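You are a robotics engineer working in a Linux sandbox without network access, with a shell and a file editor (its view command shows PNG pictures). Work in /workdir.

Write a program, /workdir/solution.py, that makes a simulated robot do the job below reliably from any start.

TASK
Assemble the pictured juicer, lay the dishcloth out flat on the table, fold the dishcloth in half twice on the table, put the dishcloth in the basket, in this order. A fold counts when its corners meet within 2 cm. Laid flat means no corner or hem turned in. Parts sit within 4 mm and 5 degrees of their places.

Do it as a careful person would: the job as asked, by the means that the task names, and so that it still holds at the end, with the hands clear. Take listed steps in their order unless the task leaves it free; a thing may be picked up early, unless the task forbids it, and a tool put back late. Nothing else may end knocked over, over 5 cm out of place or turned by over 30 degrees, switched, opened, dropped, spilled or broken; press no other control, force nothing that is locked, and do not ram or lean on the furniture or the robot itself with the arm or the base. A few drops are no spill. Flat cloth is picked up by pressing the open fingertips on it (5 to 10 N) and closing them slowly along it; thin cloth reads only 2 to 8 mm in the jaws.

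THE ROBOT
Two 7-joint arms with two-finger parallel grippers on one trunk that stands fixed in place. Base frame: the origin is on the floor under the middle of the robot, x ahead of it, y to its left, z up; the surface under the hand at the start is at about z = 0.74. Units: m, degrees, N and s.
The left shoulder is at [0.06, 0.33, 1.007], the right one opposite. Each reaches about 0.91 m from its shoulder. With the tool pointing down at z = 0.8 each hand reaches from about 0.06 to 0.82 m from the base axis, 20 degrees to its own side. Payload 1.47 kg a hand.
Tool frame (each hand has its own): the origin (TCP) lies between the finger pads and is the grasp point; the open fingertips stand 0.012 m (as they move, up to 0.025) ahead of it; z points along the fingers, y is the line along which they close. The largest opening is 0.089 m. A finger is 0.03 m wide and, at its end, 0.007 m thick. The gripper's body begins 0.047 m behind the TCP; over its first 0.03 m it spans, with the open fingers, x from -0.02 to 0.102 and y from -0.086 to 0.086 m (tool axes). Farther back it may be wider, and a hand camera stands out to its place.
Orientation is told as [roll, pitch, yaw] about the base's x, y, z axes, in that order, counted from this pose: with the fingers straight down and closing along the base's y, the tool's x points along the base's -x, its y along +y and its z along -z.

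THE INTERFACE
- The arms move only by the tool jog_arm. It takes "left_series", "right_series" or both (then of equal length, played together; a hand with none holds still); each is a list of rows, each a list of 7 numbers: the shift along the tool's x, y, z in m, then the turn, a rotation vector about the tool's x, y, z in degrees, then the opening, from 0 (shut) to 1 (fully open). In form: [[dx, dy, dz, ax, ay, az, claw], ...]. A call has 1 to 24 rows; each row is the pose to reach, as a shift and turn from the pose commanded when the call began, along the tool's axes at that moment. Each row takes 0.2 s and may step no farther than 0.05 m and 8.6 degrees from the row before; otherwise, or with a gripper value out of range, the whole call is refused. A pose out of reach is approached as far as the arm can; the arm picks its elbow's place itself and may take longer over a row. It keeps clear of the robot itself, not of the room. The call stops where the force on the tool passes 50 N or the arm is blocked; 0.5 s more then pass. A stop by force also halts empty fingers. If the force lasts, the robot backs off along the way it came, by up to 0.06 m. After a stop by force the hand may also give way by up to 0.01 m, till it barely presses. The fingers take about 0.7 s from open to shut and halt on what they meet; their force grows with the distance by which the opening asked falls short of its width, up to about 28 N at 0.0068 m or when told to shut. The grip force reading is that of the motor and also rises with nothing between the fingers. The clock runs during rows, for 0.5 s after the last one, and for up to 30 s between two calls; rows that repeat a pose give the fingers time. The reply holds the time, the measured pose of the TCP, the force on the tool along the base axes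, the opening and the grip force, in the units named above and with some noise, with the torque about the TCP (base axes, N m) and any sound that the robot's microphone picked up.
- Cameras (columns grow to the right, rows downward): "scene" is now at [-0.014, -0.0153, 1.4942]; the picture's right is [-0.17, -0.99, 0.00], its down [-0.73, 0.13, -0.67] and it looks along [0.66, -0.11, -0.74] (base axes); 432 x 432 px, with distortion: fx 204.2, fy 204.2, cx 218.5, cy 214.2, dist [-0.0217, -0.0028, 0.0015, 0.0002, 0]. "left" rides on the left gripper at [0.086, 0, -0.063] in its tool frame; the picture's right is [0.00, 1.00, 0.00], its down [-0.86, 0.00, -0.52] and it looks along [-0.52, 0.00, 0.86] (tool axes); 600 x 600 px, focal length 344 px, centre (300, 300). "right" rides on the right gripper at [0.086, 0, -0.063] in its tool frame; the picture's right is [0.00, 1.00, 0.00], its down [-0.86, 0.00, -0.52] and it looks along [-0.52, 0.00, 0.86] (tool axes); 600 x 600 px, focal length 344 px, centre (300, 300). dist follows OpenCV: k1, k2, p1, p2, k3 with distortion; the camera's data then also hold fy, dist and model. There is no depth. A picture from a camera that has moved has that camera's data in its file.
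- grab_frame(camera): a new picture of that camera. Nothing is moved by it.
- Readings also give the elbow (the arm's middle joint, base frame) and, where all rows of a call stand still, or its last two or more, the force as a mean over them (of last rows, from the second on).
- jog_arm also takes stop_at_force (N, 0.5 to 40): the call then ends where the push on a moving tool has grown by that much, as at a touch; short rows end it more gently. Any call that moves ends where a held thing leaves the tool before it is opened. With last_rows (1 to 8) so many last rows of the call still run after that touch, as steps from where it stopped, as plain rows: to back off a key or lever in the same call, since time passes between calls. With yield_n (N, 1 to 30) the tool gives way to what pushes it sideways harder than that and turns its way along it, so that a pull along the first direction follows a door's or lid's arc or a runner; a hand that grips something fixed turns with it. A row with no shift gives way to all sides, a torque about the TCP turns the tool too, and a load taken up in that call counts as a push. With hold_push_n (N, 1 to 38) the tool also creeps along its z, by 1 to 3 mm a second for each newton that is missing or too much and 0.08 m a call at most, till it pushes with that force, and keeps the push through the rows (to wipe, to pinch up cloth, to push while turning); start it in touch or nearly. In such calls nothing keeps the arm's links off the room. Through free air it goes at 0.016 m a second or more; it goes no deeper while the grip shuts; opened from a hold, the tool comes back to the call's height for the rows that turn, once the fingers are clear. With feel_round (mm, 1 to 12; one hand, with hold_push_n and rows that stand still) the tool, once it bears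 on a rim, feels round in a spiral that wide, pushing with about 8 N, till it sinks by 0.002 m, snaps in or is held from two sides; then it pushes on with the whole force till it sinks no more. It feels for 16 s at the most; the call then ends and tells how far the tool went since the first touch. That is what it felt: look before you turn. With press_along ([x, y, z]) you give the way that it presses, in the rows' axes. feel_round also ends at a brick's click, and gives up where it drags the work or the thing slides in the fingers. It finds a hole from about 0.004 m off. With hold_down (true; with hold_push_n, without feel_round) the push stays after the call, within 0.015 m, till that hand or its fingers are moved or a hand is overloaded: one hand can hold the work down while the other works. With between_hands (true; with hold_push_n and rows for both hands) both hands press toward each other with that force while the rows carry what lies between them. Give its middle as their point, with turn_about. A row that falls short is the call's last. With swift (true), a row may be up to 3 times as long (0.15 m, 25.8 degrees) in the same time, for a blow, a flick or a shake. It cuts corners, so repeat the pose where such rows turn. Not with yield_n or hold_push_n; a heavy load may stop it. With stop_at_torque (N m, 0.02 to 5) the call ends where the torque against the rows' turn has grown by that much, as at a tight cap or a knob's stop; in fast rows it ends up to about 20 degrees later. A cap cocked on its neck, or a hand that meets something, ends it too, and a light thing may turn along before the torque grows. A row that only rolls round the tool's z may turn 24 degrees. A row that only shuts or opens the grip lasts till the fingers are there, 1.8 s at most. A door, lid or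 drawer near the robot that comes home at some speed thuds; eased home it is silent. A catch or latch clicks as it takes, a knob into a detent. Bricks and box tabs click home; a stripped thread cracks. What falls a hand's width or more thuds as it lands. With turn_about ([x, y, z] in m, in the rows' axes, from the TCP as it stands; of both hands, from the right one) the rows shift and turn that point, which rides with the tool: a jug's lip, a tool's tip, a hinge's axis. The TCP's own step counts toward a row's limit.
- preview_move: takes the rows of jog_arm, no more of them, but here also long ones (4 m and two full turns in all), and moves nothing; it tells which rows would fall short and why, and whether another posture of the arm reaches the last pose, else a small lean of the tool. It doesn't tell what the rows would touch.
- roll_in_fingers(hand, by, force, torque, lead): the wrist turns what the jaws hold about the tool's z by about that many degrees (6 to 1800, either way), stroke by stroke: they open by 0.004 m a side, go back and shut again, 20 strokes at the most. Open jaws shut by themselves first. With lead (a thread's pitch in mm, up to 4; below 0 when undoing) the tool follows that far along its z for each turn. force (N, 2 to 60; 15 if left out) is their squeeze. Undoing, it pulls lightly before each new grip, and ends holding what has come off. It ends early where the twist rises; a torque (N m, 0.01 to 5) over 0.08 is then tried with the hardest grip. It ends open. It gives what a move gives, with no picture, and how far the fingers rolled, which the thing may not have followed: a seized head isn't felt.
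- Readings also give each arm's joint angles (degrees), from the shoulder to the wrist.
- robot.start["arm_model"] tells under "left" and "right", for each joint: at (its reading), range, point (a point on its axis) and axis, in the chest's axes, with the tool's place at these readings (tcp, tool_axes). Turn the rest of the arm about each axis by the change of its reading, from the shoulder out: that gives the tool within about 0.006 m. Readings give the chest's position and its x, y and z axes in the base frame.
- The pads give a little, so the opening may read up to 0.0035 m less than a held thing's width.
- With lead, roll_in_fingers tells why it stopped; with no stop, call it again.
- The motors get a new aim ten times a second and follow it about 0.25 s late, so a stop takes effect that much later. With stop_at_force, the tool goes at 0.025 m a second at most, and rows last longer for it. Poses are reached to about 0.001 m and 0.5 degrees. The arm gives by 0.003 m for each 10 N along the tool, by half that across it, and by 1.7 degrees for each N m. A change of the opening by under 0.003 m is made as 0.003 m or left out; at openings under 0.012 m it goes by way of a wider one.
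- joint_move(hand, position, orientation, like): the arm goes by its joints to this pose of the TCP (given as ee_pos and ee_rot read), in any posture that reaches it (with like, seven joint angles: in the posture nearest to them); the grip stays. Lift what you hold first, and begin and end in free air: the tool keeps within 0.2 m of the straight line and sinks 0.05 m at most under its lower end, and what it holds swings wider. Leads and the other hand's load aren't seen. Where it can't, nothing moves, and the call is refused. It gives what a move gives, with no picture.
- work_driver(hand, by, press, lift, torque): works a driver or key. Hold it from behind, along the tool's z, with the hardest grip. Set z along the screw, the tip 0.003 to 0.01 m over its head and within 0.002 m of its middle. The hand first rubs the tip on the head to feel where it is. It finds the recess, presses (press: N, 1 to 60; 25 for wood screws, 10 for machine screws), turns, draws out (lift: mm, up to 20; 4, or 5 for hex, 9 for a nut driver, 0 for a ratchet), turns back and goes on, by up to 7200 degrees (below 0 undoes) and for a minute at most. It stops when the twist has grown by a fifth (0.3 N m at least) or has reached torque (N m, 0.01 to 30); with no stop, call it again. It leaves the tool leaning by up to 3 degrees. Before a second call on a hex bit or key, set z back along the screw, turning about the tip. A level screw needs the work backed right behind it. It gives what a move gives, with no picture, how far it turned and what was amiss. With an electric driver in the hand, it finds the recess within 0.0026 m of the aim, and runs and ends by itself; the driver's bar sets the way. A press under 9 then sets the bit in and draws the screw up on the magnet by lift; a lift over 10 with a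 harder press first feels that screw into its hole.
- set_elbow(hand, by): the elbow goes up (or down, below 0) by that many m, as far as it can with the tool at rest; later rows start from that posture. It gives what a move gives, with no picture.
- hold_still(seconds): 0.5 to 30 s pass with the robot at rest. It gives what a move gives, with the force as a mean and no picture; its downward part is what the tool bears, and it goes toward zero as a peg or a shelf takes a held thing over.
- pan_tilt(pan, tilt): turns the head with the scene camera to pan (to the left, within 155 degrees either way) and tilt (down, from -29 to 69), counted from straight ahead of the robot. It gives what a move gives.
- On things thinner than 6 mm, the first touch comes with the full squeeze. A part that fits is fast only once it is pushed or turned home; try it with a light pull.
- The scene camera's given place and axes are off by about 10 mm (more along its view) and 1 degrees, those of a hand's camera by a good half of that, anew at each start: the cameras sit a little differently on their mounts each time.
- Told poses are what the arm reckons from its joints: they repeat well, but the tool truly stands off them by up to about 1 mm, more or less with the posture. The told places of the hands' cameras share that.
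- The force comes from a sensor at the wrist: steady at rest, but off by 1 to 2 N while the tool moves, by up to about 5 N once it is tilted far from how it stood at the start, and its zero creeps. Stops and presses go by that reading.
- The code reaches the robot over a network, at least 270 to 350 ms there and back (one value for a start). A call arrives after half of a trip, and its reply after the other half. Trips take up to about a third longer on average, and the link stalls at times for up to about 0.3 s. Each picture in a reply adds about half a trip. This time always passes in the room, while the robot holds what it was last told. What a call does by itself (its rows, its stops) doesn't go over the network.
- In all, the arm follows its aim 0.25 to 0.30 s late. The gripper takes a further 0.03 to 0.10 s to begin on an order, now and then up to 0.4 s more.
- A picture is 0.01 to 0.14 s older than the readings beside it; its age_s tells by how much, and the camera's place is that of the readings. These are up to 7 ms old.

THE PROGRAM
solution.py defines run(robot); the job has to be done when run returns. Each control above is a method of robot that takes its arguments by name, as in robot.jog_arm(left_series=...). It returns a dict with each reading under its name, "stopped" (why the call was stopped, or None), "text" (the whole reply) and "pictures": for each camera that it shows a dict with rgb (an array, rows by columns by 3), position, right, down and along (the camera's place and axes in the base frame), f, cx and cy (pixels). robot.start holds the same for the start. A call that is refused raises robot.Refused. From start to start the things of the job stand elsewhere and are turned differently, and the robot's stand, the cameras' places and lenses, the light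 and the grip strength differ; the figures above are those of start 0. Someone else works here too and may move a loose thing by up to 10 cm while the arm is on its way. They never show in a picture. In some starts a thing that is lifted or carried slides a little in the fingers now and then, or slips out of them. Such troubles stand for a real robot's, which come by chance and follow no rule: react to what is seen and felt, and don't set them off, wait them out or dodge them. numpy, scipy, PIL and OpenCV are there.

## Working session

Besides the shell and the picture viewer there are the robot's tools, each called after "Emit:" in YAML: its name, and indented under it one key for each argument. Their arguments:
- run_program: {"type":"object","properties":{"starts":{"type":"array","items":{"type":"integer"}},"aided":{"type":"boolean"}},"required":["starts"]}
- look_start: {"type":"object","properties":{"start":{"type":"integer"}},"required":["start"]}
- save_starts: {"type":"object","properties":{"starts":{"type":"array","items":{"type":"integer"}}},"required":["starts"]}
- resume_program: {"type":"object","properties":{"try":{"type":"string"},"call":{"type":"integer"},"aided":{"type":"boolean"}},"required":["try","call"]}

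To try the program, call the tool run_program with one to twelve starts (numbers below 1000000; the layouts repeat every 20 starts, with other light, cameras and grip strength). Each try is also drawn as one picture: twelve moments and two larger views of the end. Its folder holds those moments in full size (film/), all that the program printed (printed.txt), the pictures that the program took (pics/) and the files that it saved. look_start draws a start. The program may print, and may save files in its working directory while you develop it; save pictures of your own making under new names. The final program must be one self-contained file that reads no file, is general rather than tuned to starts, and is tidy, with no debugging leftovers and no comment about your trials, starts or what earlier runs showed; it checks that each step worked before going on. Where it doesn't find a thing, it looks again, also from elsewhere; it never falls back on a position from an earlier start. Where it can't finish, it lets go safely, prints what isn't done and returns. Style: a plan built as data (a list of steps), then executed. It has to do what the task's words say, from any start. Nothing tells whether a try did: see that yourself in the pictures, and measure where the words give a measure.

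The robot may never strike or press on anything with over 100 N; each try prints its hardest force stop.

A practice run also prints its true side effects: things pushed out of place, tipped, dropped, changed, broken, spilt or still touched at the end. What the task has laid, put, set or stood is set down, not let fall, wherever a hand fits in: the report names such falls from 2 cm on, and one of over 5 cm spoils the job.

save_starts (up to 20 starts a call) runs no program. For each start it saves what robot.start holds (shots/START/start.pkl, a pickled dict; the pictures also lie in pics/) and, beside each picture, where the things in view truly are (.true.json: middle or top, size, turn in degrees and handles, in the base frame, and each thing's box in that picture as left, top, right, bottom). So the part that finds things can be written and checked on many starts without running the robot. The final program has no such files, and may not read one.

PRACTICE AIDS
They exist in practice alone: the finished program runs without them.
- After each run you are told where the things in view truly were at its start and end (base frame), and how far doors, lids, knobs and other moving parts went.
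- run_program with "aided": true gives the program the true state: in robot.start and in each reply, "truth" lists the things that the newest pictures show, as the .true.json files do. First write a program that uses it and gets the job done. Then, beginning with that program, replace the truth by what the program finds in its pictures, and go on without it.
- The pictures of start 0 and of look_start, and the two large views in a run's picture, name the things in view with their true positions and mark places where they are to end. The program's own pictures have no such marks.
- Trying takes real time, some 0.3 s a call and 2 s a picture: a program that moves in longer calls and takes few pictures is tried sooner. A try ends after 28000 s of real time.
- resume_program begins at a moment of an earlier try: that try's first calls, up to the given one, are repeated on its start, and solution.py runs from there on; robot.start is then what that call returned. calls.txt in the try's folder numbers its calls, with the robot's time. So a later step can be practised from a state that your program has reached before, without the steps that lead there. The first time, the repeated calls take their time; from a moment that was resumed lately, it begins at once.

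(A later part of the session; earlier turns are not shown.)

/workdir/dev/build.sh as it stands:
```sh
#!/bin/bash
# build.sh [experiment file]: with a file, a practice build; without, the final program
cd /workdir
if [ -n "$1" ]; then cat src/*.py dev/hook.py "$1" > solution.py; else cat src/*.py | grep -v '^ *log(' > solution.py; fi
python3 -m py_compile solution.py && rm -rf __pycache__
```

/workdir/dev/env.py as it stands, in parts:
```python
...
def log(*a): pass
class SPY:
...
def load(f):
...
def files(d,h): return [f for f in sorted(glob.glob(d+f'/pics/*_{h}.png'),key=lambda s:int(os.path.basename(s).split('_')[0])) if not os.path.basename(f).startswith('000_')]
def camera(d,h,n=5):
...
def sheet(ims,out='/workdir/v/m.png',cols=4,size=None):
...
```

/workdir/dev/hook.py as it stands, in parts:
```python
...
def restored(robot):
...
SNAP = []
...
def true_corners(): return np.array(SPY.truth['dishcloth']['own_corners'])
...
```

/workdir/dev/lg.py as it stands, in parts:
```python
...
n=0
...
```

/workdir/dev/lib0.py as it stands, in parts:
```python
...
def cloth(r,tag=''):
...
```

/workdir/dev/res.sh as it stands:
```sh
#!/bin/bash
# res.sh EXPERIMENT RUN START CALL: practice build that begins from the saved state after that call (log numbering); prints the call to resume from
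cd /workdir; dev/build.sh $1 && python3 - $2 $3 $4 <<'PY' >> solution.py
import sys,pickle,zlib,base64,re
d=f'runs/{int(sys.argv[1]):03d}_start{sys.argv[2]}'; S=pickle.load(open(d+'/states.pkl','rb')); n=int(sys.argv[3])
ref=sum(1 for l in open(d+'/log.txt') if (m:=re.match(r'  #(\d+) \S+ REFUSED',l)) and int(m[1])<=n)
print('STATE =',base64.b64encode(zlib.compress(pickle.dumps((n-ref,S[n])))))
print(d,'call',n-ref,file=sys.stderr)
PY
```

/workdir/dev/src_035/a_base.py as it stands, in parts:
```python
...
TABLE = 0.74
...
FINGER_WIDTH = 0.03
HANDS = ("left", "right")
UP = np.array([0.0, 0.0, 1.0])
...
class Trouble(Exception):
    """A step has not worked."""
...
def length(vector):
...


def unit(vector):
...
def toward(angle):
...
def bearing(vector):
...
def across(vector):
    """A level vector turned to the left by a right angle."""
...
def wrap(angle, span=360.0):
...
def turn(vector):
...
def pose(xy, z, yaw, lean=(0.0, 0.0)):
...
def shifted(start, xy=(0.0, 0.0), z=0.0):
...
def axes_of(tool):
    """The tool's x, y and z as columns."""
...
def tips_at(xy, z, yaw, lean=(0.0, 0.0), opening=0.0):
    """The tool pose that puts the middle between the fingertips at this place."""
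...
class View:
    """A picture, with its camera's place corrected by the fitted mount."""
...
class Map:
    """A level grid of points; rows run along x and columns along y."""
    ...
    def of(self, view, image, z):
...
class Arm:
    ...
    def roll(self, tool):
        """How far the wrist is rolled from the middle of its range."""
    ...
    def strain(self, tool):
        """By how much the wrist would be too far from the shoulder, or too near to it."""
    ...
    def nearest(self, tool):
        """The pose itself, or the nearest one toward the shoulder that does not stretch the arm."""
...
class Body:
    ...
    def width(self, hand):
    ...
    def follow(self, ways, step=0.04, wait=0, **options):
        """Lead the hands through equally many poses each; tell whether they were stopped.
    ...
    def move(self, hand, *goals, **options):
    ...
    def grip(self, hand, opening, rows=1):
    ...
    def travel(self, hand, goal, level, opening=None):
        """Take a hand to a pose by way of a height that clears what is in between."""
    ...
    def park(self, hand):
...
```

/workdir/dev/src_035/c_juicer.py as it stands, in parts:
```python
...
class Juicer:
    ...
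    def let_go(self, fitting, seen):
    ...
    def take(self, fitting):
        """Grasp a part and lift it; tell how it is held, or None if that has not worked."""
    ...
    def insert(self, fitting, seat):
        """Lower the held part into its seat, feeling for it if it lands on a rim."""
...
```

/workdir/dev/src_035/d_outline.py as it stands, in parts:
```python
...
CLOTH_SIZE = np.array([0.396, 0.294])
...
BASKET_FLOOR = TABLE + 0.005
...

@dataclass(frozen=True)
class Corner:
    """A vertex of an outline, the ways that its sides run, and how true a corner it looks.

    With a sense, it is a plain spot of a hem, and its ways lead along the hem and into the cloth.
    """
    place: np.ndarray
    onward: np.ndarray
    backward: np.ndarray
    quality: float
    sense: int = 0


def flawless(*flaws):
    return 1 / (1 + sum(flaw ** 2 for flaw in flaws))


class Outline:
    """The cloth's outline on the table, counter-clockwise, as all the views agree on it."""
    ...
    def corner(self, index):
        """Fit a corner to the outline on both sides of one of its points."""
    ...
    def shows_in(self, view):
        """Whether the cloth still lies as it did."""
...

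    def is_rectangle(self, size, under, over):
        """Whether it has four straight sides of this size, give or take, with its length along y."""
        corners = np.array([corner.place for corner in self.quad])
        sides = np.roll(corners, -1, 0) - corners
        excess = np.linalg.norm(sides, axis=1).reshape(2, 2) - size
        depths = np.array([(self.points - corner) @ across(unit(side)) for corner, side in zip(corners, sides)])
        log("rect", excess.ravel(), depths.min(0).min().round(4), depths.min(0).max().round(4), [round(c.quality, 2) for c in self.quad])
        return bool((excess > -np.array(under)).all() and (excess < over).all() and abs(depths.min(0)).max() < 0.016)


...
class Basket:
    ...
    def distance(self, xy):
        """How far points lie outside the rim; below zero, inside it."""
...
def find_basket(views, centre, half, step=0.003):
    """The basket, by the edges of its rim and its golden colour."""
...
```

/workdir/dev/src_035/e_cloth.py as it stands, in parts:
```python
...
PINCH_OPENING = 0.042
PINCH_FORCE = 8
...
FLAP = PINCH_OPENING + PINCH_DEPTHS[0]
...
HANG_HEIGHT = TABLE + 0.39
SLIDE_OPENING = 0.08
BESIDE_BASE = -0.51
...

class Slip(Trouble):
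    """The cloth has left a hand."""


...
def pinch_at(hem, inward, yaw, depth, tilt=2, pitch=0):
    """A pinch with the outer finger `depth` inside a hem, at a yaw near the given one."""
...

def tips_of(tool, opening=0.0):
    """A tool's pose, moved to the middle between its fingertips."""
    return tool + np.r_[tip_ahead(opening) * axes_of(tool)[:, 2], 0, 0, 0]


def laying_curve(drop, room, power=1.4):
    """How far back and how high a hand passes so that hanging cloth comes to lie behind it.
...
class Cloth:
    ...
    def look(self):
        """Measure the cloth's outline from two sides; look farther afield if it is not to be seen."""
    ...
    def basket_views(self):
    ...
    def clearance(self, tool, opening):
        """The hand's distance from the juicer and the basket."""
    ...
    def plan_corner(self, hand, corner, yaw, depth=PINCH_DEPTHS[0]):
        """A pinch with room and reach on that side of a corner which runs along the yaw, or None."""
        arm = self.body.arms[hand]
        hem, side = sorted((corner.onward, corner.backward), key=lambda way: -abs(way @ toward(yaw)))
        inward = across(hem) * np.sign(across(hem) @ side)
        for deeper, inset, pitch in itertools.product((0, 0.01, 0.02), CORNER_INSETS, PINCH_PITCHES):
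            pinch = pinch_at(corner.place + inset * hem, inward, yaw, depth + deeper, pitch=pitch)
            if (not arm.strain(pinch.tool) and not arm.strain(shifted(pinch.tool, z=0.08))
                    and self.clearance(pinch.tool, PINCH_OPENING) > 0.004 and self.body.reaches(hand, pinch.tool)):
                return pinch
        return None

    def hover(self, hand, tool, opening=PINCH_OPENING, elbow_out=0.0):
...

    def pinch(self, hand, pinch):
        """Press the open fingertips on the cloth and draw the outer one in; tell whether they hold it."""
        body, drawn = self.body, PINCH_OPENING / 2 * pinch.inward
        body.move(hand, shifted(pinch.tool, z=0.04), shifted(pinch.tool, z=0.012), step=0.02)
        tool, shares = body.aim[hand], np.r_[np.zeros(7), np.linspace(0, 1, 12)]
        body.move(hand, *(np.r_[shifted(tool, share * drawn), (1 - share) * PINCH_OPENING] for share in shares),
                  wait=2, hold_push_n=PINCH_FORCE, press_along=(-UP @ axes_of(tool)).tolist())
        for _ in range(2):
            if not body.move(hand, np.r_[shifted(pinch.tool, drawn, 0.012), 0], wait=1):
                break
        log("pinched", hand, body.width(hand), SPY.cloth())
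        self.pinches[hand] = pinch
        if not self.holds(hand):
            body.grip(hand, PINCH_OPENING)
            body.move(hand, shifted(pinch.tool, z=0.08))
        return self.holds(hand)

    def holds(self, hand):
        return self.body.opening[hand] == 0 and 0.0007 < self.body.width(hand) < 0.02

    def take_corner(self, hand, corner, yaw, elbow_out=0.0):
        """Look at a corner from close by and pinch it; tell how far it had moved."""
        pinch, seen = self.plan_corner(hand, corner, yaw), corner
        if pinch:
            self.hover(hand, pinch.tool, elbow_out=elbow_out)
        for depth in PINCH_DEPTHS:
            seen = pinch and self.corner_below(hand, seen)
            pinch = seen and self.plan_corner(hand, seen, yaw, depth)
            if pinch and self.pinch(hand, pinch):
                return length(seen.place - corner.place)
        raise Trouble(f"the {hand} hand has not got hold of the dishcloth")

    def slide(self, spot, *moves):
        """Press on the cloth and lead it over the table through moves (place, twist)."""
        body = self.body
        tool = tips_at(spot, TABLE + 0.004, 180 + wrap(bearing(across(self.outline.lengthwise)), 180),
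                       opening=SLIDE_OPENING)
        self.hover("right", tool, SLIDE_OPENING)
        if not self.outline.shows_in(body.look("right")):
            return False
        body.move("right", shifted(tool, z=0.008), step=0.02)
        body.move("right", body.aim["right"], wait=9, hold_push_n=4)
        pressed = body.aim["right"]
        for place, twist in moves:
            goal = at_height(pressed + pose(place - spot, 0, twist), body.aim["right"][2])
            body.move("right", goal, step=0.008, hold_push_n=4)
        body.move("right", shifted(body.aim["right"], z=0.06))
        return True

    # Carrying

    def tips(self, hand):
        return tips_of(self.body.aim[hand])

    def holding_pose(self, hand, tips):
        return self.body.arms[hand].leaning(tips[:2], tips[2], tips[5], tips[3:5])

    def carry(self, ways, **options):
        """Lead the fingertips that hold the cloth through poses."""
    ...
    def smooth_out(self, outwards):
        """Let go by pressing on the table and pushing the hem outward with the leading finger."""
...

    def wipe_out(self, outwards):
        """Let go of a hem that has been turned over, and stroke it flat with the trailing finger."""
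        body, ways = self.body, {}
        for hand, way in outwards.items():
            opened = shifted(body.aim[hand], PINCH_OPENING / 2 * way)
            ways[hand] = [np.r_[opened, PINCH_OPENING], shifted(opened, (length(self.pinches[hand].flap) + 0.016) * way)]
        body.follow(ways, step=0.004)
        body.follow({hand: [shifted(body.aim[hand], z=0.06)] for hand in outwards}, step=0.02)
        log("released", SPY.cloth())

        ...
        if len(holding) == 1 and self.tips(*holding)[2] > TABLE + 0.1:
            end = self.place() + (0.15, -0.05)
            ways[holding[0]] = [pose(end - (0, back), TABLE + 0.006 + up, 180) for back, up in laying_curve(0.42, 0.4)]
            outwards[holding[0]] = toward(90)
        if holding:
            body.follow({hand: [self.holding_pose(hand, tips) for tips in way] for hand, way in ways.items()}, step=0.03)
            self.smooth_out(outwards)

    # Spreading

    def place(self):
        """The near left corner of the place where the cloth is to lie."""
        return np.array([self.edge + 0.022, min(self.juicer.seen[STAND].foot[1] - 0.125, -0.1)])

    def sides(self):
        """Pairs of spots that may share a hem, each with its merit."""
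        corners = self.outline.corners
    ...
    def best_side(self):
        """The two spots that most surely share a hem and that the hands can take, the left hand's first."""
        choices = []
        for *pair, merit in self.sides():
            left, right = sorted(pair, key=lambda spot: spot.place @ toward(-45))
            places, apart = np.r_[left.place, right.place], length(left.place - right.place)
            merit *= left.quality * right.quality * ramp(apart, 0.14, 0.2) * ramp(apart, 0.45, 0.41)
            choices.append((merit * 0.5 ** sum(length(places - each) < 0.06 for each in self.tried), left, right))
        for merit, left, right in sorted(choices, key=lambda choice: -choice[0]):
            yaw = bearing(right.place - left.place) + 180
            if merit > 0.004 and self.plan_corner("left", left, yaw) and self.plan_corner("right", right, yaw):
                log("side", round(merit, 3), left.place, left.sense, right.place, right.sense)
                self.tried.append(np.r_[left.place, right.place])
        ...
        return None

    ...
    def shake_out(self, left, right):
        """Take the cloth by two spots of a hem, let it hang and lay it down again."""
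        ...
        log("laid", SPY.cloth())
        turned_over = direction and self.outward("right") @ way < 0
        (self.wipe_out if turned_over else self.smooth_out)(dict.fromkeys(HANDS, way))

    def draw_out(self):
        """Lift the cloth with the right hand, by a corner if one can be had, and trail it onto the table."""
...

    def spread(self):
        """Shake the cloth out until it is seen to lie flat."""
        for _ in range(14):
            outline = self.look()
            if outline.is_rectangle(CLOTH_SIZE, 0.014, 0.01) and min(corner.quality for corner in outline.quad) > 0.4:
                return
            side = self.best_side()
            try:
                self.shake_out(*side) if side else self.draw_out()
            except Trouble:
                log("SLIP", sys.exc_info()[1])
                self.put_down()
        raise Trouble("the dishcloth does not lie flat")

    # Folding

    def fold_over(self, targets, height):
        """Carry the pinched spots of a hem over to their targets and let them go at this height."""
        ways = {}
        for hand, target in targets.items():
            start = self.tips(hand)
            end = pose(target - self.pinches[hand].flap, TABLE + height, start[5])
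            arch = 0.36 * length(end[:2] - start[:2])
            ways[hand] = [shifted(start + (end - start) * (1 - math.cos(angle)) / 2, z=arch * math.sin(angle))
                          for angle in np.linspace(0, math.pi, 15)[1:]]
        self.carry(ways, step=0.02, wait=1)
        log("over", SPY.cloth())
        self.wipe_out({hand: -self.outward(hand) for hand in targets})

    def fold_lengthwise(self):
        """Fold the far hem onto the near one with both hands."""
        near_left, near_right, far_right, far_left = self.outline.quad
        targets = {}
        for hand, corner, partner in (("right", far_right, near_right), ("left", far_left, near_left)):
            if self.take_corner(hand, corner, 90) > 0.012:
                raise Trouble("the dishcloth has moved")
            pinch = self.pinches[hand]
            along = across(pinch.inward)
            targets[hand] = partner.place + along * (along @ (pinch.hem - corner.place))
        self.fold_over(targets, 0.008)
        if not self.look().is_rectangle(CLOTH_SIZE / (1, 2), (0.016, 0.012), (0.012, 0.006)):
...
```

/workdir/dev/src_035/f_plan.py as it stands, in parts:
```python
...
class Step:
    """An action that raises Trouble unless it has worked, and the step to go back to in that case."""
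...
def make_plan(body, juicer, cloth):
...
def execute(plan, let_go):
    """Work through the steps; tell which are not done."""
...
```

```bash
cd /workdir; grep -h "^basket" runs/035_start41/log.txt | head -2; python3 - <<'E'
s=open('src/e_cloth.py').read()
def between(a,b): 
    i=s.index(a); return s[i:s.index(b,i)] if b else s[i:]
def rep(old,new):
    global s
    assert s.count(old)==1,(s.count(old),old[:60]); s=s.replace(old,new)
rep(between('SLIDE_OPENING = 0.08','\n\nclass Slip'),'''RIDGE_INSET = 0.016
RIDGE_RISE = ((-0.03, 0.056), (-0.06, 0.104), (-0.09, 0.136), (-0.12, 0.147))
RIDGE_FALL = ((-0.075, 0.13), (-0.035, 0.102), (-0.005, 0.065), (0.015, 0.025), (0.025, 0.008))
SLIDE_OPENING = 0.08
BESIDE_BASE = -0.53
OVERHANG = 0.04
SCOOP_LEAN = 45
SCOOP_PATH = ((-0.07, 0.03), (-0.07, -0.048), (-0.009, -0.048), (-0.007, 0.0))
''')
rep(between('@dataclass(frozen=True)\nclass Pinch','def tips_of'),'''@dataclass(frozen=True)
class Pinch:
    """The open hand's pose on the cloth, and how it shifts as the fingers shut."""
    tool: np.ndarray
    draw: np.ndarray


def hem_pinch(hem, inward, yaw, depth, pitch):
    """A pinch that draws the outer finger in from `depth` inside a hem, at a yaw near the given one."""
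    yaw += wrap(bearing(across(inward)) - yaw, 180)
    tool = tips_at(hem + (depth + PINCH_OPENING / 2) * inward, TABLE + FINGER_WIDTH / 2 * abs(toward(pitch)[1]),
                   yaw, pitch * toward(yaw) + 2 * inward, PINCH_OPENING)
    return Pinch(tool, PINCH_OPENING / 2 * inward)


''')
rep('pinch_at(corner.place + inset * hem, inward, yaw, depth + deeper, pitch=pitch)','hem_pinch(corner.place + inset * hem, inward, yaw, depth + deeper, pitch)')
rep(between('    def pinch(self, hand, pinch):','    def holds('),'''    def pinch(self, pinches):
        """Press the open fingertips on the cloth and shut them slowly; tell whether they all hold it."""
        body, shares = self.body, np.r_[np.zeros(7), np.linspace(0, 1, 12)]
        self.pinches.update(pinches)
        body.follow({hand: [shifted(pinch.tool, z=0.04), shifted(pinch.tool, z=0.012)]
                     for hand, pinch in pinches.items()}, step=0.02)
        body.follow({hand: [np.r_[shifted(body.aim[hand], share * pinch.draw), (1 - share) * PINCH_OPENING]
                            for share in shares] for hand, pinch in pinches.items()},
                    wait=2, hold_push_n=PINCH_FORCE, press_along=(-UP @ axes_of(body.aim[min(pinches)])).tolist())
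        for _ in range(2):
            if not body.follow({hand: [np.r_[shifted(pinch.tool, pinch.draw, 0.012), 0]]
                                for hand, pinch in pinches.items()}, wait=1):
                break
        log("pinched", [(hand, body.width(hand)) for hand in pinches], SPY.cloth())
        if all(map(self.holds, pinches)):
            return True
        body.follow({hand: [np.r_[body.aim[hand], PINCH_OPENING]] for hand in pinches}, wait=3)
        body.follow({hand: [shifted(pinch.tool, z=0.08)] for hand, pinch in pinches.items()})
        return False

''')
rep('''        """Look at a corner from close by and pinch it; tell how far it had moved."""''','''        """Look at a corner from close by and pinch it."""''')
rep('''            if pinch and self.pinch(hand, pinch):
                return length(seen.place - corner.place)
''','''            if pinch and self.pinch({hand: pinch}):
                return
''')
rep(between('    def slide(self','    # Carrying'),'')
rep(between('    def wipe_out(','    # Spreading'),'''    def let_go(self, ways, opening, stroke=0.0):
        """Open with the trailing finger still, so that what was held tips over, and stroke that flat."""
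        body = self.body
        body.follow({hand: [np.r_[shifted(body.aim[hand], shift * way), opening]
                            for shift in (opening / 2, opening / 2 + stroke)] for hand, way in ways.items()}, step=0.004)
        body.follow({hand: [shifted(body.aim[hand], z=0.06)] for hand in ways}, step=0.02)
        log("released", SPY.cloth())

    def outward(self, hand):
        """Where the side of the hand is that was outside the hem as it pinched."""
        pinch = self.pinches[hand]
        return -toward(bearing(pinch.draw) + self.body.aim[hand][5] - pinch.tool[5])

    def put_down(self):
        """Trail what the hands still hold onto the table, and let go of it."""
        body, holding = self.body, list(filter(self.holds, HANDS))
        for hand in HANDS:
            if hand not in holding:
                body.grip(hand, max(body.opening[hand], PINCH_OPENING))
                body.park(hand)
        if len(holding) == 1 and self.tips(*holding)[2] > TABLE + 0.1:
            self.trail(*holding)
        for hand in holding:
            self.lead(hand, pose(self.tips(hand), TABLE + 0.008, body.aim[hand][5]))
        for hand in holding:
            body.grip(hand, PINCH_OPENING)
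            body.move(hand, shifted(body.aim[hand], z=0.06), step=0.02)
        log("released", SPY.cloth())

    def lead(self, hand, *way):
        """Lead one hand's fingertips through poses, or as near to them as it gets."""
        self.body.move(hand, *(self.body.arms[hand].nearest(self.holding_pose(hand, tips)) for tips in way), step=0.03)

    def trail(self, hand):
        """Draw the cloth that hangs from one hand out on the table."""
        start, end = (self.place() + shift for shift in TRAILS[hand])
        yaw, way = self.body.aim[hand][5], unit(end - start)
        self.lead(hand, *(pose(end - back * way, TABLE + 0.008 + up, yaw)
                          for back, up in laying_curve(0.4, length(end - start))))

''')
rep('RIDGE_INSET = 0.016\n','TRAILS = {"left": ((0.15, -0.27), (0.15, -0.03)), "right": ((0.15, -0.43), (0.15, -0.03))}\nRIDGE_INSET = 0.016\n')
rep('''            choices.append((merit * 0.5 **''','''            if apart > 0.33 and (self.outline.centre - left.place) @ across(right.place - left.place) < 0:
                merit *= 3
            choices.append((merit * 0.5 **''')
rep('''        """The two spots that most surely share a hem and that the hands can take, the left hand's first."""''','''        """The two spots that most surely share a hem and that the hands can take, the left hand's first.

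        The far long hem is preferred: laid down at the near side, it is turned over and can be stroked flat.
        """''')
rep('''        turned_over = direction and self.outward("right") @ way < 0
        (self.wipe_out if turned_over else self.smooth_out)(dict.fromkeys(HANDS, way))
''','''        if direction and self.outward("right") @ way < 0:
            self.let_go(dict.fromkeys(HANDS, way), PINCH_OPENING, FLAP + 0.016)
        else:
            self.smooth_out(dict.fromkeys(HANDS, way))
''')
rep(between('    def spread(self):',None),'''    def spread(self):
        """Shake the cloth out until it is seen to lie flat."""
        self.look()
        for _ in range(14):
            side = self.best_side()
            try:
                self.shake_out(*side) if side else self.draw_out()
            except Trouble:
                log("SLIP", sys.exc_info()[1])
                self.put_down()
            outline = self.look()
            if outline.is_rectangle(CLOTH_SIZE, 0.014, 0.01) and min(corner.quality for corner in outline.quad) > 0.4:
                return
        raise Trouble("the dishcloth does not lie flat")

    # Folding

    def fold_lengthwise(self):
        """Pinch up the middle line with both hands, let the halves hang and lay them down together."""
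        left, right = self.outline.ends(toward(-90))
        along = unit(right - left)
        away, yaw = across(along), bearing(-along)
        spots = {"right": right - RIDGE_INSET * along, "left": left + RIDGE_INSET * along}
        pinches = {hand: Pinch(tips_at(spot, TABLE, yaw, opening=PINCH_OPENING), np.zeros(2))
                   for hand, spot in spots.items()}
        for hand, pinch in pinches.items():
            if self.clearance(pinch.tool, PINCH_OPENING) < 0.004:
                raise Trouble("there is no room beside the dishcloth")
            self.hover(hand, pinch.tool)
            if not self.outline.shows_in(self.body.look(hand)):
                raise Trouble("the dishcloth has moved")
        if not self.pinch(pinches):
            raise Trouble("the hands have not got hold of the dishcloth")
        for path, step, wait in ((RIDGE_RISE, 0.02, 5), (RIDGE_FALL, 0.0495, 1)):
            self.carry({hand: [pose(spot + out * away, TABLE + up, yaw) for out, up in path]
                        for hand, spot in spots.items()}, step=step, wait=wait)
            log("ridge", SPY.cloth())
        self.let_go(dict.fromkeys(HANDS, away), 0.03)
        if not self.look().is_rectangle(CLOTH_SIZE / (1, 2), (0.016, 0.012), (0.012, 0.008)):
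            raise Trouble("the corners of the first fold do not meet")

    def slide(self, start, end, twist):
        """Press on the folded cloth and lead it over the table, turning it clear of the basket."""
        body, way = self.body, []
        tool = tips_at(start, TABLE + 0.004, 90 - twist, opening=SLIDE_OPENING)
        self.hover("right", tool, SLIDE_OPENING)
        if not self.outline.shows_in(body.look("right")):
            return
        body.move("right", shifted(tool, z=0.008), step=0.02)
        body.move("right", body.aim["right"], wait=9, hold_push_n=4)
        for share in np.linspace(0, 1, 13)[1:]:
            place, rim = start + share * (end - start), (self.outline.points - start) @ turn(-share * twist * UP)[:2, :2]
            place[1] = max(place[1], end[1] - 0.085 - rim[:, 1].min())
            place[0] -= next((back for back in np.arange(0, 0.06, 0.003)
                              if self.basket.distance(place + rim - (back, 0)).min() > 0.01), 0.06)
            way.append(body.aim["right"] + pose(place - start, 0, share * twist))
        body.move("right", *way, step=0.01, hold_push_n=4)
        body.move("right", shifted(body.aim["right"], z=0.06))
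        self.outline.centre = end

    def jut_out(self, way):
        """Slide the end that lies this way over the table's edge, beside the base; tell where both ends are."""
        long = length(np.subtract(*self.outline.ends(way)))
        goal = np.array([self.edge - OVERHANG + long / 2, BESIDE_BASE])
        for _ in range(4):
            tail, head = self.outline.ends(way)
            way = unit(head - tail)
            middle, twist = tail + long / 2 * way, wrap(270 - bearing(way)) - 90
            log("jut", middle, goal, twist, long, length(head - tail))
            if abs(twist) < 6 and length(middle - goal) < 0.015:
                return tail, tail + long * way
            self.slide(middle, goal, twist)
            if self.outline.centre is goal:
                way = toward(180)
            self.look()
        raise Trouble("the dishcloth does not come to the table's edge")

    def scoop(self, tail, head):
        """Take the end that juts out between the fingers, from below and above; tell how deep they hold it."""
        body, inward = self.body, unit(tail - head)
        brink = head + inward * (self.edge - head[0]) / inward[0]

        def jaws(low, opening):
            onward, up = low + opening / 2 * toward(SCOOP_LEAN)
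            return np.r_[tips_at(brink + onward * inward, TABLE + up, bearing(inward) + 90, SCOOP_LEAN * inward,
                                 opening), opening]

        way = [jaws(low, 0.085) for low in SCOOP_PATH]
        body.travel("right", way[0][:6], TABLE + 0.16, 0.085)
        if body.move("right", *way[1:], step=0.012):
            body.move("right", *way[1::-1], step=0.012)
            raise Trouble("the right hand is held up at the table's edge")
        body.move("right", *(jaws(SCOOP_PATH[-1], opening) for opening in np.linspace(0.085, 0, 10)), wait=3)
        log("scooped", body.width("right"), SPY.cloth())
        SPY.snap()
        if not self.holds("right"):
            raise Trouble("the right hand has not got hold of the dishcloth")
        return length(brink - head) + SCOOP_PATH[-1][0]

    def fold_across(self):
        """Take one end at the table's edge and lay it over onto the other."""
        tail, head = self.jut_out(toward(-90))
        depth, inward = self.scoop(tail, head), unit(tail - head)
        start = self.tips("right")
        end = pose(tail - (depth + 0.004) * inward, TABLE + 0.01, start[5], -15 * inward)
        self.carry({"right": [shifted(start + share * (end - start), z=0.12 * math.sin(share * math.pi) ** 0.8)
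                              for share in (1 - np.cos(np.linspace(0, 3.14, 15)[1:])) / 2]}, step=0.02, wait=1)
        log("over", SPY.cloth())
        SPY.snap()
        self.let_go({"right": inward}, PINCH_OPENING)
        SPY.snap()
        self.outline.centre = (3 * tail + head) / 4
        if not self.look().is_rectangle(CLOTH_SIZE[::-1] / 2, (0.014, 0.016), (0.014, 0.008)):
            raise Trouble("the corners of the second fold do not meet")

    # Stowing

    def basket_way(self, depth):
        """Poses that lay the hanging cloth along the basket, pitched no more than the reach needs."""
        drop, arm = CLOTH_SIZE[0] / 2 - depth, self.body.arms["right"]
        for pitch, sense in itertools.product(range(0, 42, 3), (1, -1)):
            lengthwise, way = (sense * toward(self.basket.yaw + sense * angle) for angle in (0, pitch))
            end = self.basket.centre + (drop - CLOTH_SIZE[0] / 4 - 0.004) * lengthwise - (pitch / 2000, 0)
            hang = drop * toward(pitch)[0] + CLOTH_SIZE[1] / 4 * toward(pitch)[1]
            poses = [pose(end - back * way, BASKET_FLOOR + 0.012 + up, bearing(sense * way) + 270,
                          pitch * sense * across(way)) for back, up in laying_curve(hang + 0.02, hang - 0.01)]
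            poses.insert(0, shifted(poses[0], z=0.055))
            if not any(arm.strain(tips_at(tips, tips[2], tips[5], tips[3:5])) for tips in poses):
                break
        log("basket way", pitch, sense)
        return poses, way

    def stow(self):
        """Take the folded cloth by its open end and lay it in the basket."""
        ends = self.jut_out(toward(0))
        self.basket = find_basket(self.basket_views(), self.basket.centre, 0.13)
        laying, way = self.basket_way(self.scoop(*ends))
        start, rise = self.tips("right"), laying[0][2] - TABLE
        lifting = [pose(start[:2] + (back, 0), start[2] + up, start[5], start[3:5] * (1 - up / rise))
                   for back, up in laying_curve(rise, 0.13)[::-1]]
        self.carry({"right": [*lifting, laying[0]]}, step=0.02, wait=3)
        log("over", SPY.cloth())
        SPY.snap()
        self.carry({"right": laying[1:]}, step=0.02)
        SPY.snap()
        self.let_go({"right": way}, 0.03)
        SPY.snap()
        views = self.basket_views()
        self.basket, self.outline = find_basket(views, self.basket.centre, 0.05), Outline(views, self.basket.centre)
        log("look", SPY.outline(self.outline))
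        log("stowed", self.basket.distance(self.outline.points).max())
        if self.basket.distance(self.outline.points).max() > 0.01:
            raise Trouble("the dishcloth is not in the basket")
''')
open('src/e_cloth.py','w').write(s)
s=open('src/d_outline.py').read()
rep('''    def is_rectangle(self, size, under, over):
        """Whether it has four straight sides of this size, give or take, with its length along y."""''','''    def ends(self, way):
        """The middles of two opposite sides, the second of them this way, by lines through all four."""
        corners, lines = [corner.place for corner in self.quad], []
        for start, end in zip(corners, corners[1:] + corners[:1]):
            side = end - start
            along, aside = ((self.points - start) @ np.c_[side, across(side)] / (side @ side + 1e-9)).T
            near = (abs(along - 0.5) < 0.42) & (abs(aside) * length(side) < 0.025)
            if near.sum() < 10 or length(side) < 0.08:
                raise Trouble("the dishcloth has lost its shape")
            slope, offset = np.polyfit(along[near], aside[near], 1)
            lines.append(np.cross(np.r_[start + offset * across(side), 1],
                                  np.r_[end + (offset + slope) * across(side), 1]))
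        meets = np.cross(np.roll(lines, 1, 0), lines)
        meets = meets[:, :2] / meets[:, 2:]
        middles = (meets + np.roll(meets, 1, 0)) / 2
        ahead = int(np.argmax((middles - self.centre) @ way / np.linalg.norm(middles - self.centre, axis=1)))
        return middles[ahead - 2], middles[ahead]

    def is_rectangle(self, size, under, over):
        """Whether it has four straight sides of this size along y and x, give or take."""''')
open('src/d_outline.py','w').write(s)
E
cat > dev/x12.py <<'E'
def experiment(robot):
    global SETBACKS
    SETBACKS = 0; SNAP.append('right')
    b, J, C = restored(robot)
    plan = make_plan(b, J, C)
    print(execute([Step(s.goal, s.action) for s in plan[FIRST:]], lambda: None))
FIRST = 11
E
python3 - <<'E'
exec(open('/workdir/dev/env.py').read())
print([s.goal for s in make_plan(*[type('X',(),{'__getattr__':lambda s,n:print})()]*3)][9:])
E
dev/res.sh dev/x12.py 35 45 96
```

```text
basket 0.8043004870414734 Basket(centre=([ 0.839, -0.283]), yaw=-102)
['find the dishcloth and the basket', 'lay the dishcloth out flat', 'fold the dishcloth once', 'fold the dishcloth again', 'put the dishcloth in the basket', 'take the hands clear']runs/035_start45 call 96
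```

Emit:
resume_program:
  try: "runs/035_start45"
  call: 96
  aided: true

```text
start 45: the program ran to its end; ended at 286 s after 20 calls; force stops 0; side effects: none; picture: runs/042_start45/film.png
truly, at the start (base frame, m): juicer stand middle [0.329, 0.007, 0.754], turned 159.0 degrees; juice cup middle [0.483, 0.385, 0.781], turned 10.0 degrees; pip strainer middle [0.296, 0.394, 0.757], turned -15.0 degrees; pulp sieve middle [0.526, 0.059, 0.753], turned 56.0 degrees; lemon cone middle [0.37, 0.26, 0.771], turned -90.0 degrees; dust dome middle [0.487, 0.24, 0.778], turned -90.0 degrees; lime cone middle [0.31, 0.212, 0.761], turned -90.0 degrees; dome grip middle [0.275, 0.276, 0.755], turned -90.0 degrees; dishcloth middle [0.371, -0.365, 0.751], its own corners [[0.5, -0.371, 0.741], [0.404, -0.5, 0.741], [0.272, -0.328, 0.747], [0.355, -0.192, 0.741]], 45% lying open; table top [0.585, 0.215, 0.74], turned 90.0 degrees; linen tray top [0.793, -0.354, 0.745], turned -73.0 degrees; draining tray middle [0.395, 0.312, 0.746], turned -90.0 degrees; leaflet middle [0.714, 0.083, 0.873], turned -91.0 degrees
truly, at the end (base frame, m): juicer stand middle [0.329, 0.007, 0.754], turned 159.0 degrees; juice cup middle [0.483, 0.385, 0.781], turned 10.0 degrees; pip strainer middle [0.296, 0.394, 0.757], turned -15.0 degrees; pulp sieve middle [0.526, 0.059, 0.753], turned 56.0 degrees; lemon cone middle [0.37, 0.26, 0.771], turned -90.0 degrees; dust dome middle [0.487, 0.24, 0.778], turned -90.0 degrees; lime cone middle [0.31, 0.212, 0.761], turned -90.0 degrees; dome grip middle [0.275, 0.276, 0.755], turned -90.0 degrees; dishcloth middle [0.334, -0.315, 0.742], its own corners [[0.259, -0.12, 0.745], [0.268, -0.508, 0.752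], [0.273, -0.513, 0.741], [0.26, -0.124, 0.741]], 51% lying open; table top [0.585, 0.215, 0.74], turned 90.0 degrees; linen tray top [0.793, -0.354, 0.745], turned -73.0 degrees
could not fold the dishcloth once: the corners of the first fold do not meet
['fold the dishcloth once', 'fold the dishcloth again', 'put the dishcloth in the basket', 'take the hands clear']
```

```bash
cd /workdir; python3 dev/lg.py 42 45 | grep -v '^  #.*w0.0[0-9]*$' | cut -c1-250 | tail -60
```

```text
STEP fold the dishcloth once
shows 264 1.0
shows 178 1.0
pinched [(right .002) (left .002)] (CLOTH [[.231 -.117 .744] [.237 -.512 .75] [.491 -.512 .741] [.488 -.117 .744]] .88 .763)
ridge (CLOTH [[.226 -.118 .758] [.23 -.511 .759] [.25 -.517 .759] [.254 -.123 .754]] .11 .9)
ridge (CLOTH [[.259 -.12 .745] [.264 -.505 .753] [.269 -.51 .741] [.26 -.124 .741]] .49 .762)
released (CLOTH [[.259 -.12 .745] [.268 -.508 .752] [.273 -.513 .741] [.26 -.124 .741]] .51 .757)
look (OUT area .056 whole 1 size .398 .149 [(0.268 -.511 .76) (0.403 -.512 .59) (0.403 -.115 .8) (0.259 -.123 .84)] (CLOTH [[.259 -.12 .745] [.268 -.508 .752] [.273 -.513 .741] [.26 -.124 .741]] .51 .757))
rect [-.008 -.012  .001 -.002 ] -.008 .002 [(0.84) (0.76) (0.59) (0.8)]
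TROUBLE the corners of the first fold do not meet
wall 141 sim 285.5
```

```bash
cd /workdir; cat > dev/top.py <<'E'
"""top.py RUN START [k]: the k-th last right picture, from above"""
exec(open('/workdir/dev/env.py').read())
d=f'/workdir/runs/{int(sys.argv[1]):03d}_start{sys.argv[2]}'; F=files(d,'right'); cam=camera(d,'right'); ims=[]
for k in sys.argv[3:] or ['1']:
    V=View(load(F[-int(k)]),*cam); O=Outline([V],(0.4,-0.4)); g=Map(O.centre,0.225,0.0009)
    ims.append(np.clip(g.of(V,V.rgb,0.742)[::-1,::-1]*1.25,0,255))
sheet(ims,cols=3)
E
python3 dev/top.py 42 45 1 2
```

```text
(no output)
```

View /workdir/v/m.png

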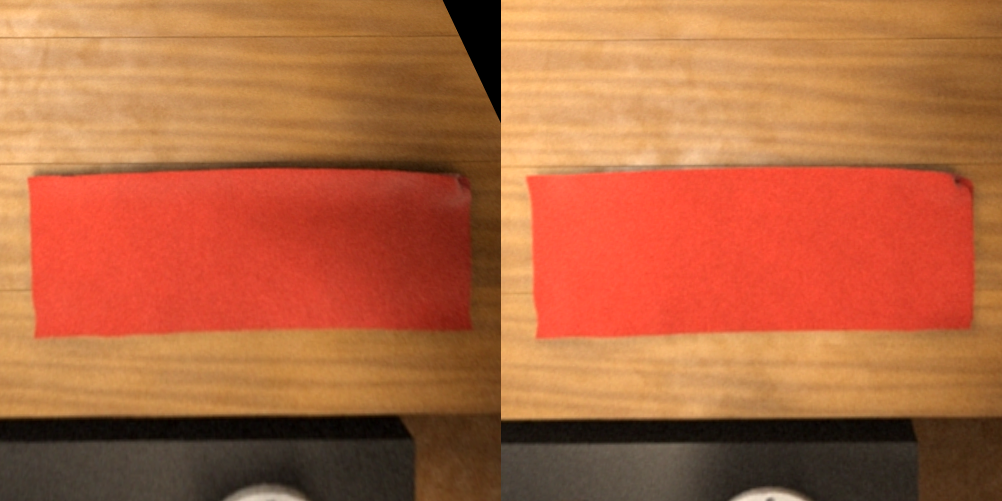

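```bash
cd /workdir; python3 - <<'E'
s=open('src/e_cloth.py').read()
def rep(old,new):
    global s
    assert s.count(old)==1,(s.count(old),old[:60]); s=s.replace(old,new)
rep('self.let_go(dict.fromkeys(HANDS, away), 0.03)','self.let_go(dict.fromkeys(HANDS, away), 0.03, 0.03)')
rep('(0.016, 0.012), (0.012, 0.008)','(0.016, 0.014), (0.012, 0.008)')
rep('''        """Press on the folded cloth and lead it over the table, turning it clear of the basket."""''','''        """Press on the folded cloth and lead it over the table, clear of the basket; tell whether it was there."""''')
rep('''        if not self.outline.shows_in(body.look("right")):
            return
''','''        if not self.outline.shows_in(body.look("right")):
            return False
''')
rep('''        self.outline.centre = end

''','''        return True

''')
rep('''            self.slide(middle, goal, twist)
            if self.outline.centre is goal:
                way = toward(180)
''','''            if self.slide(middle, goal, twist):
                self.outline.centre, way = goal, toward(180)
''')
open('src/e_cloth.py','w').write(s)
E
dev/res.sh dev/x12.py 35 45 96
```

```text
runs/035_start45 call 96
```

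Emit:
resume_program:
  try: "runs/035_start45"
  call: 96
  aided: true

```text
start 45: the program ran to its end; ended at 446 s after 88 calls; force stops 0; side effects: none; picture: runs/043_start45/film.png
truly, at the start (base frame, m): juicer stand middle [0.329, 0.007, 0.754], turned 159.0 degrees; juice cup middle [0.483, 0.385, 0.781], turned 10.0 degrees; pip strainer middle [0.296, 0.394, 0.757], turned -15.0 degrees; pulp sieve middle [0.526, 0.059, 0.753], turned 56.0 degrees; lemon cone middle [0.37, 0.26, 0.771], turned -90.0 degrees; dust dome middle [0.487, 0.24, 0.778], turned -90.0 degrees; lime cone middle [0.31, 0.212, 0.761], turned -90.0 degrees; dome grip middle [0.275, 0.276, 0.755], turned -90.0 degrees; dishcloth middle [0.371, -0.365, 0.751], its own corners [[0.5, -0.371, 0.741], [0.404, -0.5, 0.741], [0.272, -0.328, 0.747], [0.355, -0.192, 0.741]], 45% lying open; table top [0.585, 0.215, 0.74], turned 90.0 degrees; linen tray top [0.793, -0.354, 0.745], turned -73.0 degrees; draining tray middle [0.395, 0.312, 0.746], turned -90.0 degrees; leaflet middle [0.714, 0.083, 0.873], turned -91.0 degrees
truly, at the end (base frame, m): juicer stand middle [0.329, 0.007, 0.754], turned 159.0 degrees; juice cup middle [0.483, 0.385, 0.781], turned 10.0 degrees; pip strainer middle [0.296, 0.394, 0.757], turned -15.0 degrees; pulp sieve middle [0.526, 0.059, 0.753], turned 56.0 degrees; lemon cone middle [0.37, 0.26, 0.771], turned -90.0 degrees; dust dome middle [0.487, 0.24, 0.778], turned -90.0 degrees; lime cone middle [0.31, 0.212, 0.761], turned -90.0 degrees; dome grip middle [0.275, 0.276, 0.755], turned -90.0 degrees; dishcloth middle [0.783, -0.372, 0.757], its own corners [[0.846, -0.451, 0.755], [0.872, -0.433, 0.758],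 [0.877, -0.429, 0.772], [0.731, -0.43, 0.746]], 23% lying open; table top [0.585, 0.215, 0.74], turned 90.0 degrees; linen tray top [0.793, -0.354, 0.745], turned -73.0 degrees
[]
```

```bash
cd /workdir; python3 dev/lg.py 43 45 | grep -v '^  #.*w0.0[0-9]*$' | cut -c1-250 | tail -60
```

```text
STEP fold the dishcloth once
shows 264 1.0
shows 178 1.0
pinched [(right .002) (left .002)] (CLOTH [[.231 -.117 .743] [.237 -.513 .75] [.492 -.512 .741] [.488 -.116 .745]] .88 .764)
ridge (CLOTH [[.226 -.118 .758] [.229 -.512 .761] [.252 -.515 .756] [.251 -.122 .754]] .1 .9)
ridge (CLOTH [[.259 -.121 .745] [.267 -.506 .753] [.267 -.509 .741] [.261 -.123 .741]] .49 .762)
released (CLOTH [[.26 -.121 .745] [.267 -.506 .753] [.267 -.509 .741] [.261 -.123 .741]] .52 .753)
look (OUT area .057 whole 1 size .396 .152 [(0.267 -.507 .81) (0.411 -.51 .75) (0.406 -.116 .82) (0.259 -.124 .86)] (CLOTH [[.26 -.121 .745] [.267 -.506 .753] [.267 -.509 .741] [.261 -.123 .741]] .52 .753))
rect [-.012 -.002 -.002  -.000] -.007 .004 [(0.86) (0.81) (0.75) (0.82)]
STEP fold the dishcloth again
jut [ .339 -.313] [ .344 -.53 ] -91.042 .391 .391
shows 238 1.0
look (OUT area .054 whole 1 size .379 .166 [(0.201 -.638 .74) (0.544 -.591 .86) (0.533 -.446 .85) (0.278 -.46 .07) (0.16 -.497 .52)] (CLOTH [[.535 -.446 .745] [.153 -.501 .736] [.155 -.505 .725] [.533 -.447 .741]] .48 .769))
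jut [ .345  -.533] [ .344 -.53 ] -5.776 .391 .371
scooped .003 (CLOTH [[.535 -.446 .746] [.152 -.502 .759] [.148 -.505 .75] [.533 -.447 .741]] .48 .765)
over (CLOTH [[.538 -.447 .745] [.519 -.465 .771] [.498 -.471 .781] [.536 -.447 .741]] .26 .781)
released (CLOTH [[.538 -.446 .743] [.529 -.458 .745] [.528 -.461 .75] [.535 -.447 .741]] .26 .755)
look (OUT area .030 whole 1 size .201 .154 [(0.346 -.607 .73) (0.544 -.593 .39) (0.535 -.447 .89) (0.338 -.457 .77)] (CLOTH [[.538 -.446 .743] [.529 -.458 .745] [.528 -.461 .75] [.535 -.447 .741]] .26 .755))
rect [ .002  .000 -.000 -.000] -.006 .001 [(0.77) (0.73) (0.39) (0.89)]
STEP put the dishcloth in the basket
jut [ .441 -.527] [ .247 -.53  ] -182.254 .199 .199
shows 315 1.0
look (OUT area .027 whole 1 size .190 .154 [(0.16 -.592 .42) (0.163 -.6 .2) (0.351 -.606 .64) (0.345 -.454 .78) (0.165 -.452 .56)] (CLOTH [[.167 -.607 .713] [.162 -.596 .733] [.159 -.593 .742] [.178 -.606 .711]] .26 .755))
jut [ .248 -.530] [ .247 -.53  ] -.306 .199 .184
basket .884 Basket(centre=([ .796 -.356]) yaw=-72)
scooped .004 (CLOTH [[.152 -.587 .719] [.147 -.594 .753] [.15 -.593 .761] [.173 -.606 .708]] .24 .769)
basket way 12 1
over (CLOTH [[.76 -.304 1.001] [.772 -.275 1.031] [.771 -.251 1.035] [.765 -.29 .835]] .12 1.035)
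released (CLOTH [[.846 -.451 .755] [.872 -.433 .758] [.877 -.429 .772] [.731 -.43 .746]] .23 .781)
  #177 433.4 j 8  r [.81 -.4327 .8669] [.1 12.1 -150.1] F[.2 .1 .2] w0.0296  right hand OOR: row 2 (row 2: the arm is stretched; short by .025 m and .0 degrees)
basket .810 Basket(centre=([ .797 -.358]) yaw=-72)
look (OUT area .026 whole 1 size .179 .176 [(0.75 -.478 .45) (0.895 -.427 .37) (0.859 -.296 .54) (0.789 -.283 .09) (0.702 -.312 .6) (0.701 -.409 .3)] (CLOTH [[.846 -.451 .755] [.872 -.433 .758] [.877 -.429 .772] [.731 -.43 .746]] .23 .781))
stowed -.004
STEP take the hands clear
wall 539 sim 445.9
```

```bash
cd /workdir; cat > dev/pics.py <<'E'
"""pics.py RUN START SIZE slice [hand]: raw pictures"""
exec(open('/workdir/dev/env.py').read())
d=f'/workdir/runs/{int(sys.argv[1]):03d}_start{sys.argv[2]}'; F=eval(f"files(d,sys.argv[5] if len(sys.argv)>5 else 'right')[{sys.argv[4]}]"); S=int(sys.argv[3]); ims=[]
for f in F:
    im=np.clip(load(f)['rgb'][60:540,60:540]*1.25,0,255).astype(np.uint8).copy(); cv2.putText(im,os.path.basename(f)[:3],(5,30),0,1,(255,255,255),2); ims.append(im)
sheet(ims,cols=1600//S,size=S)
E
python3 dev/pics.py 43 45 266 -20:
```

```text
(no output)
```

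View /workdir/v/m.png

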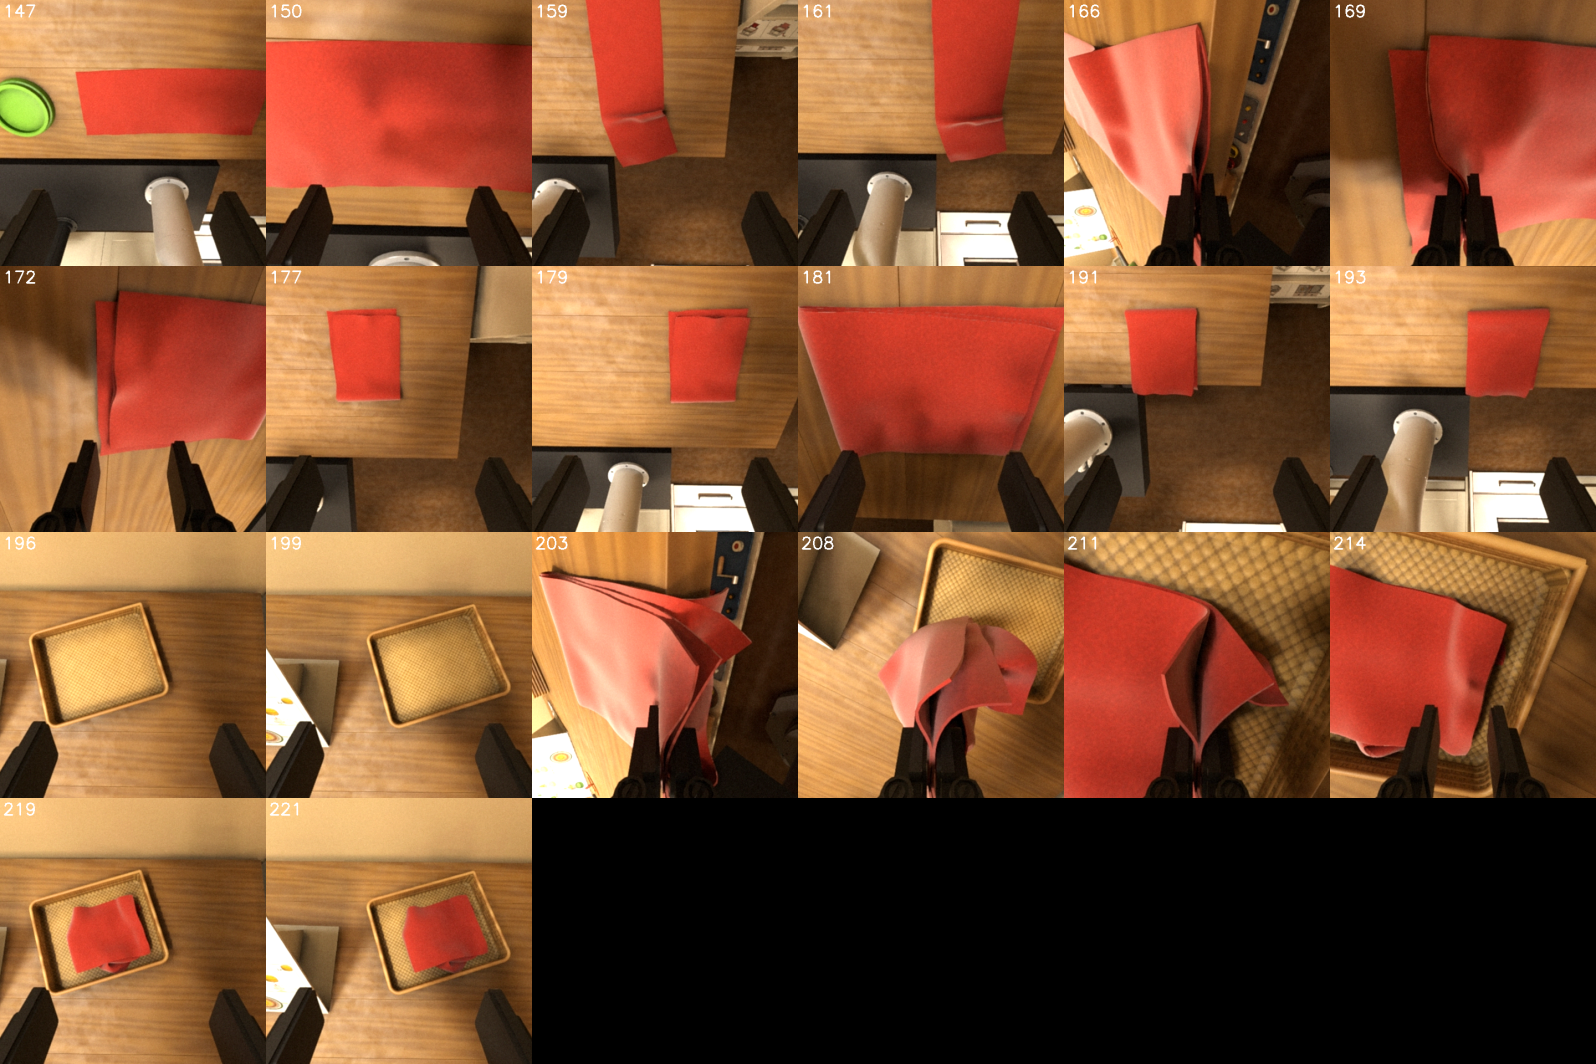

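```bash
cd /workdir
cat > dev/x13.py <<'E'
def rel(b):
    T = true_corners(); t = b.aim['right']; R = turn(UP * (t[5] - 90))[:2, :2]
    return np.round(np.c_[(T[:, :2] - t[:2]) @ R, T[:, 2] - TABLE] * 1000).astype(int).tolist()
def experiment(robot):
    b, J, C = restored(robot)
    C.fold_lengthwise()
    tail, head = C.outline.ends(toward(-90)); mid = (tail + head) / 2; yaw = bearing(head - tail) + 270
    tool = tips_at(mid, TABLE + 0.004, yaw, opening=SLIDE_OPENING)
    C.hover('right', tool, SLIDE_OPENING); b.look('right')
    b.move('right', shifted(tool, z=0.008), step=0.02); b.move('right', b.aim['right'], wait=9, hold_push_n=4)
    log('pressed', rel(b))
    def go(x, y, yaw, step=0.01):
        b.move('right', pose((C.edge + x, y), b.aim['right'][2], yaw), step=step, hold_push_n=4); log('at', x, y, yaw, rel(b))
    go(0.22, -0.42, yaw)
    for a in (165, 150, 135, 120, 105, 90): go(0.22, -0.42, a)
    go(0.22, -0.53, 90); go(0.165, -0.53, 90)
    go(0.22, -0.53, 90)
    for a in (120, 150, 180): go(0.22, -0.5, a)
    go(0.15, -0.5, 180)
    for a in (165, 150, 135, 120, 105, 90): go(0.15, -0.53, a)
    b.move('right', shifted(b.aim['right'], z=0.06)); C.outline.centre = np.array([C.edge + 0.15, -0.53]); C.look()
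E
dev/res.sh dev/x13.py 35 45 96
```

```text
runs/035_start45 call 96
```

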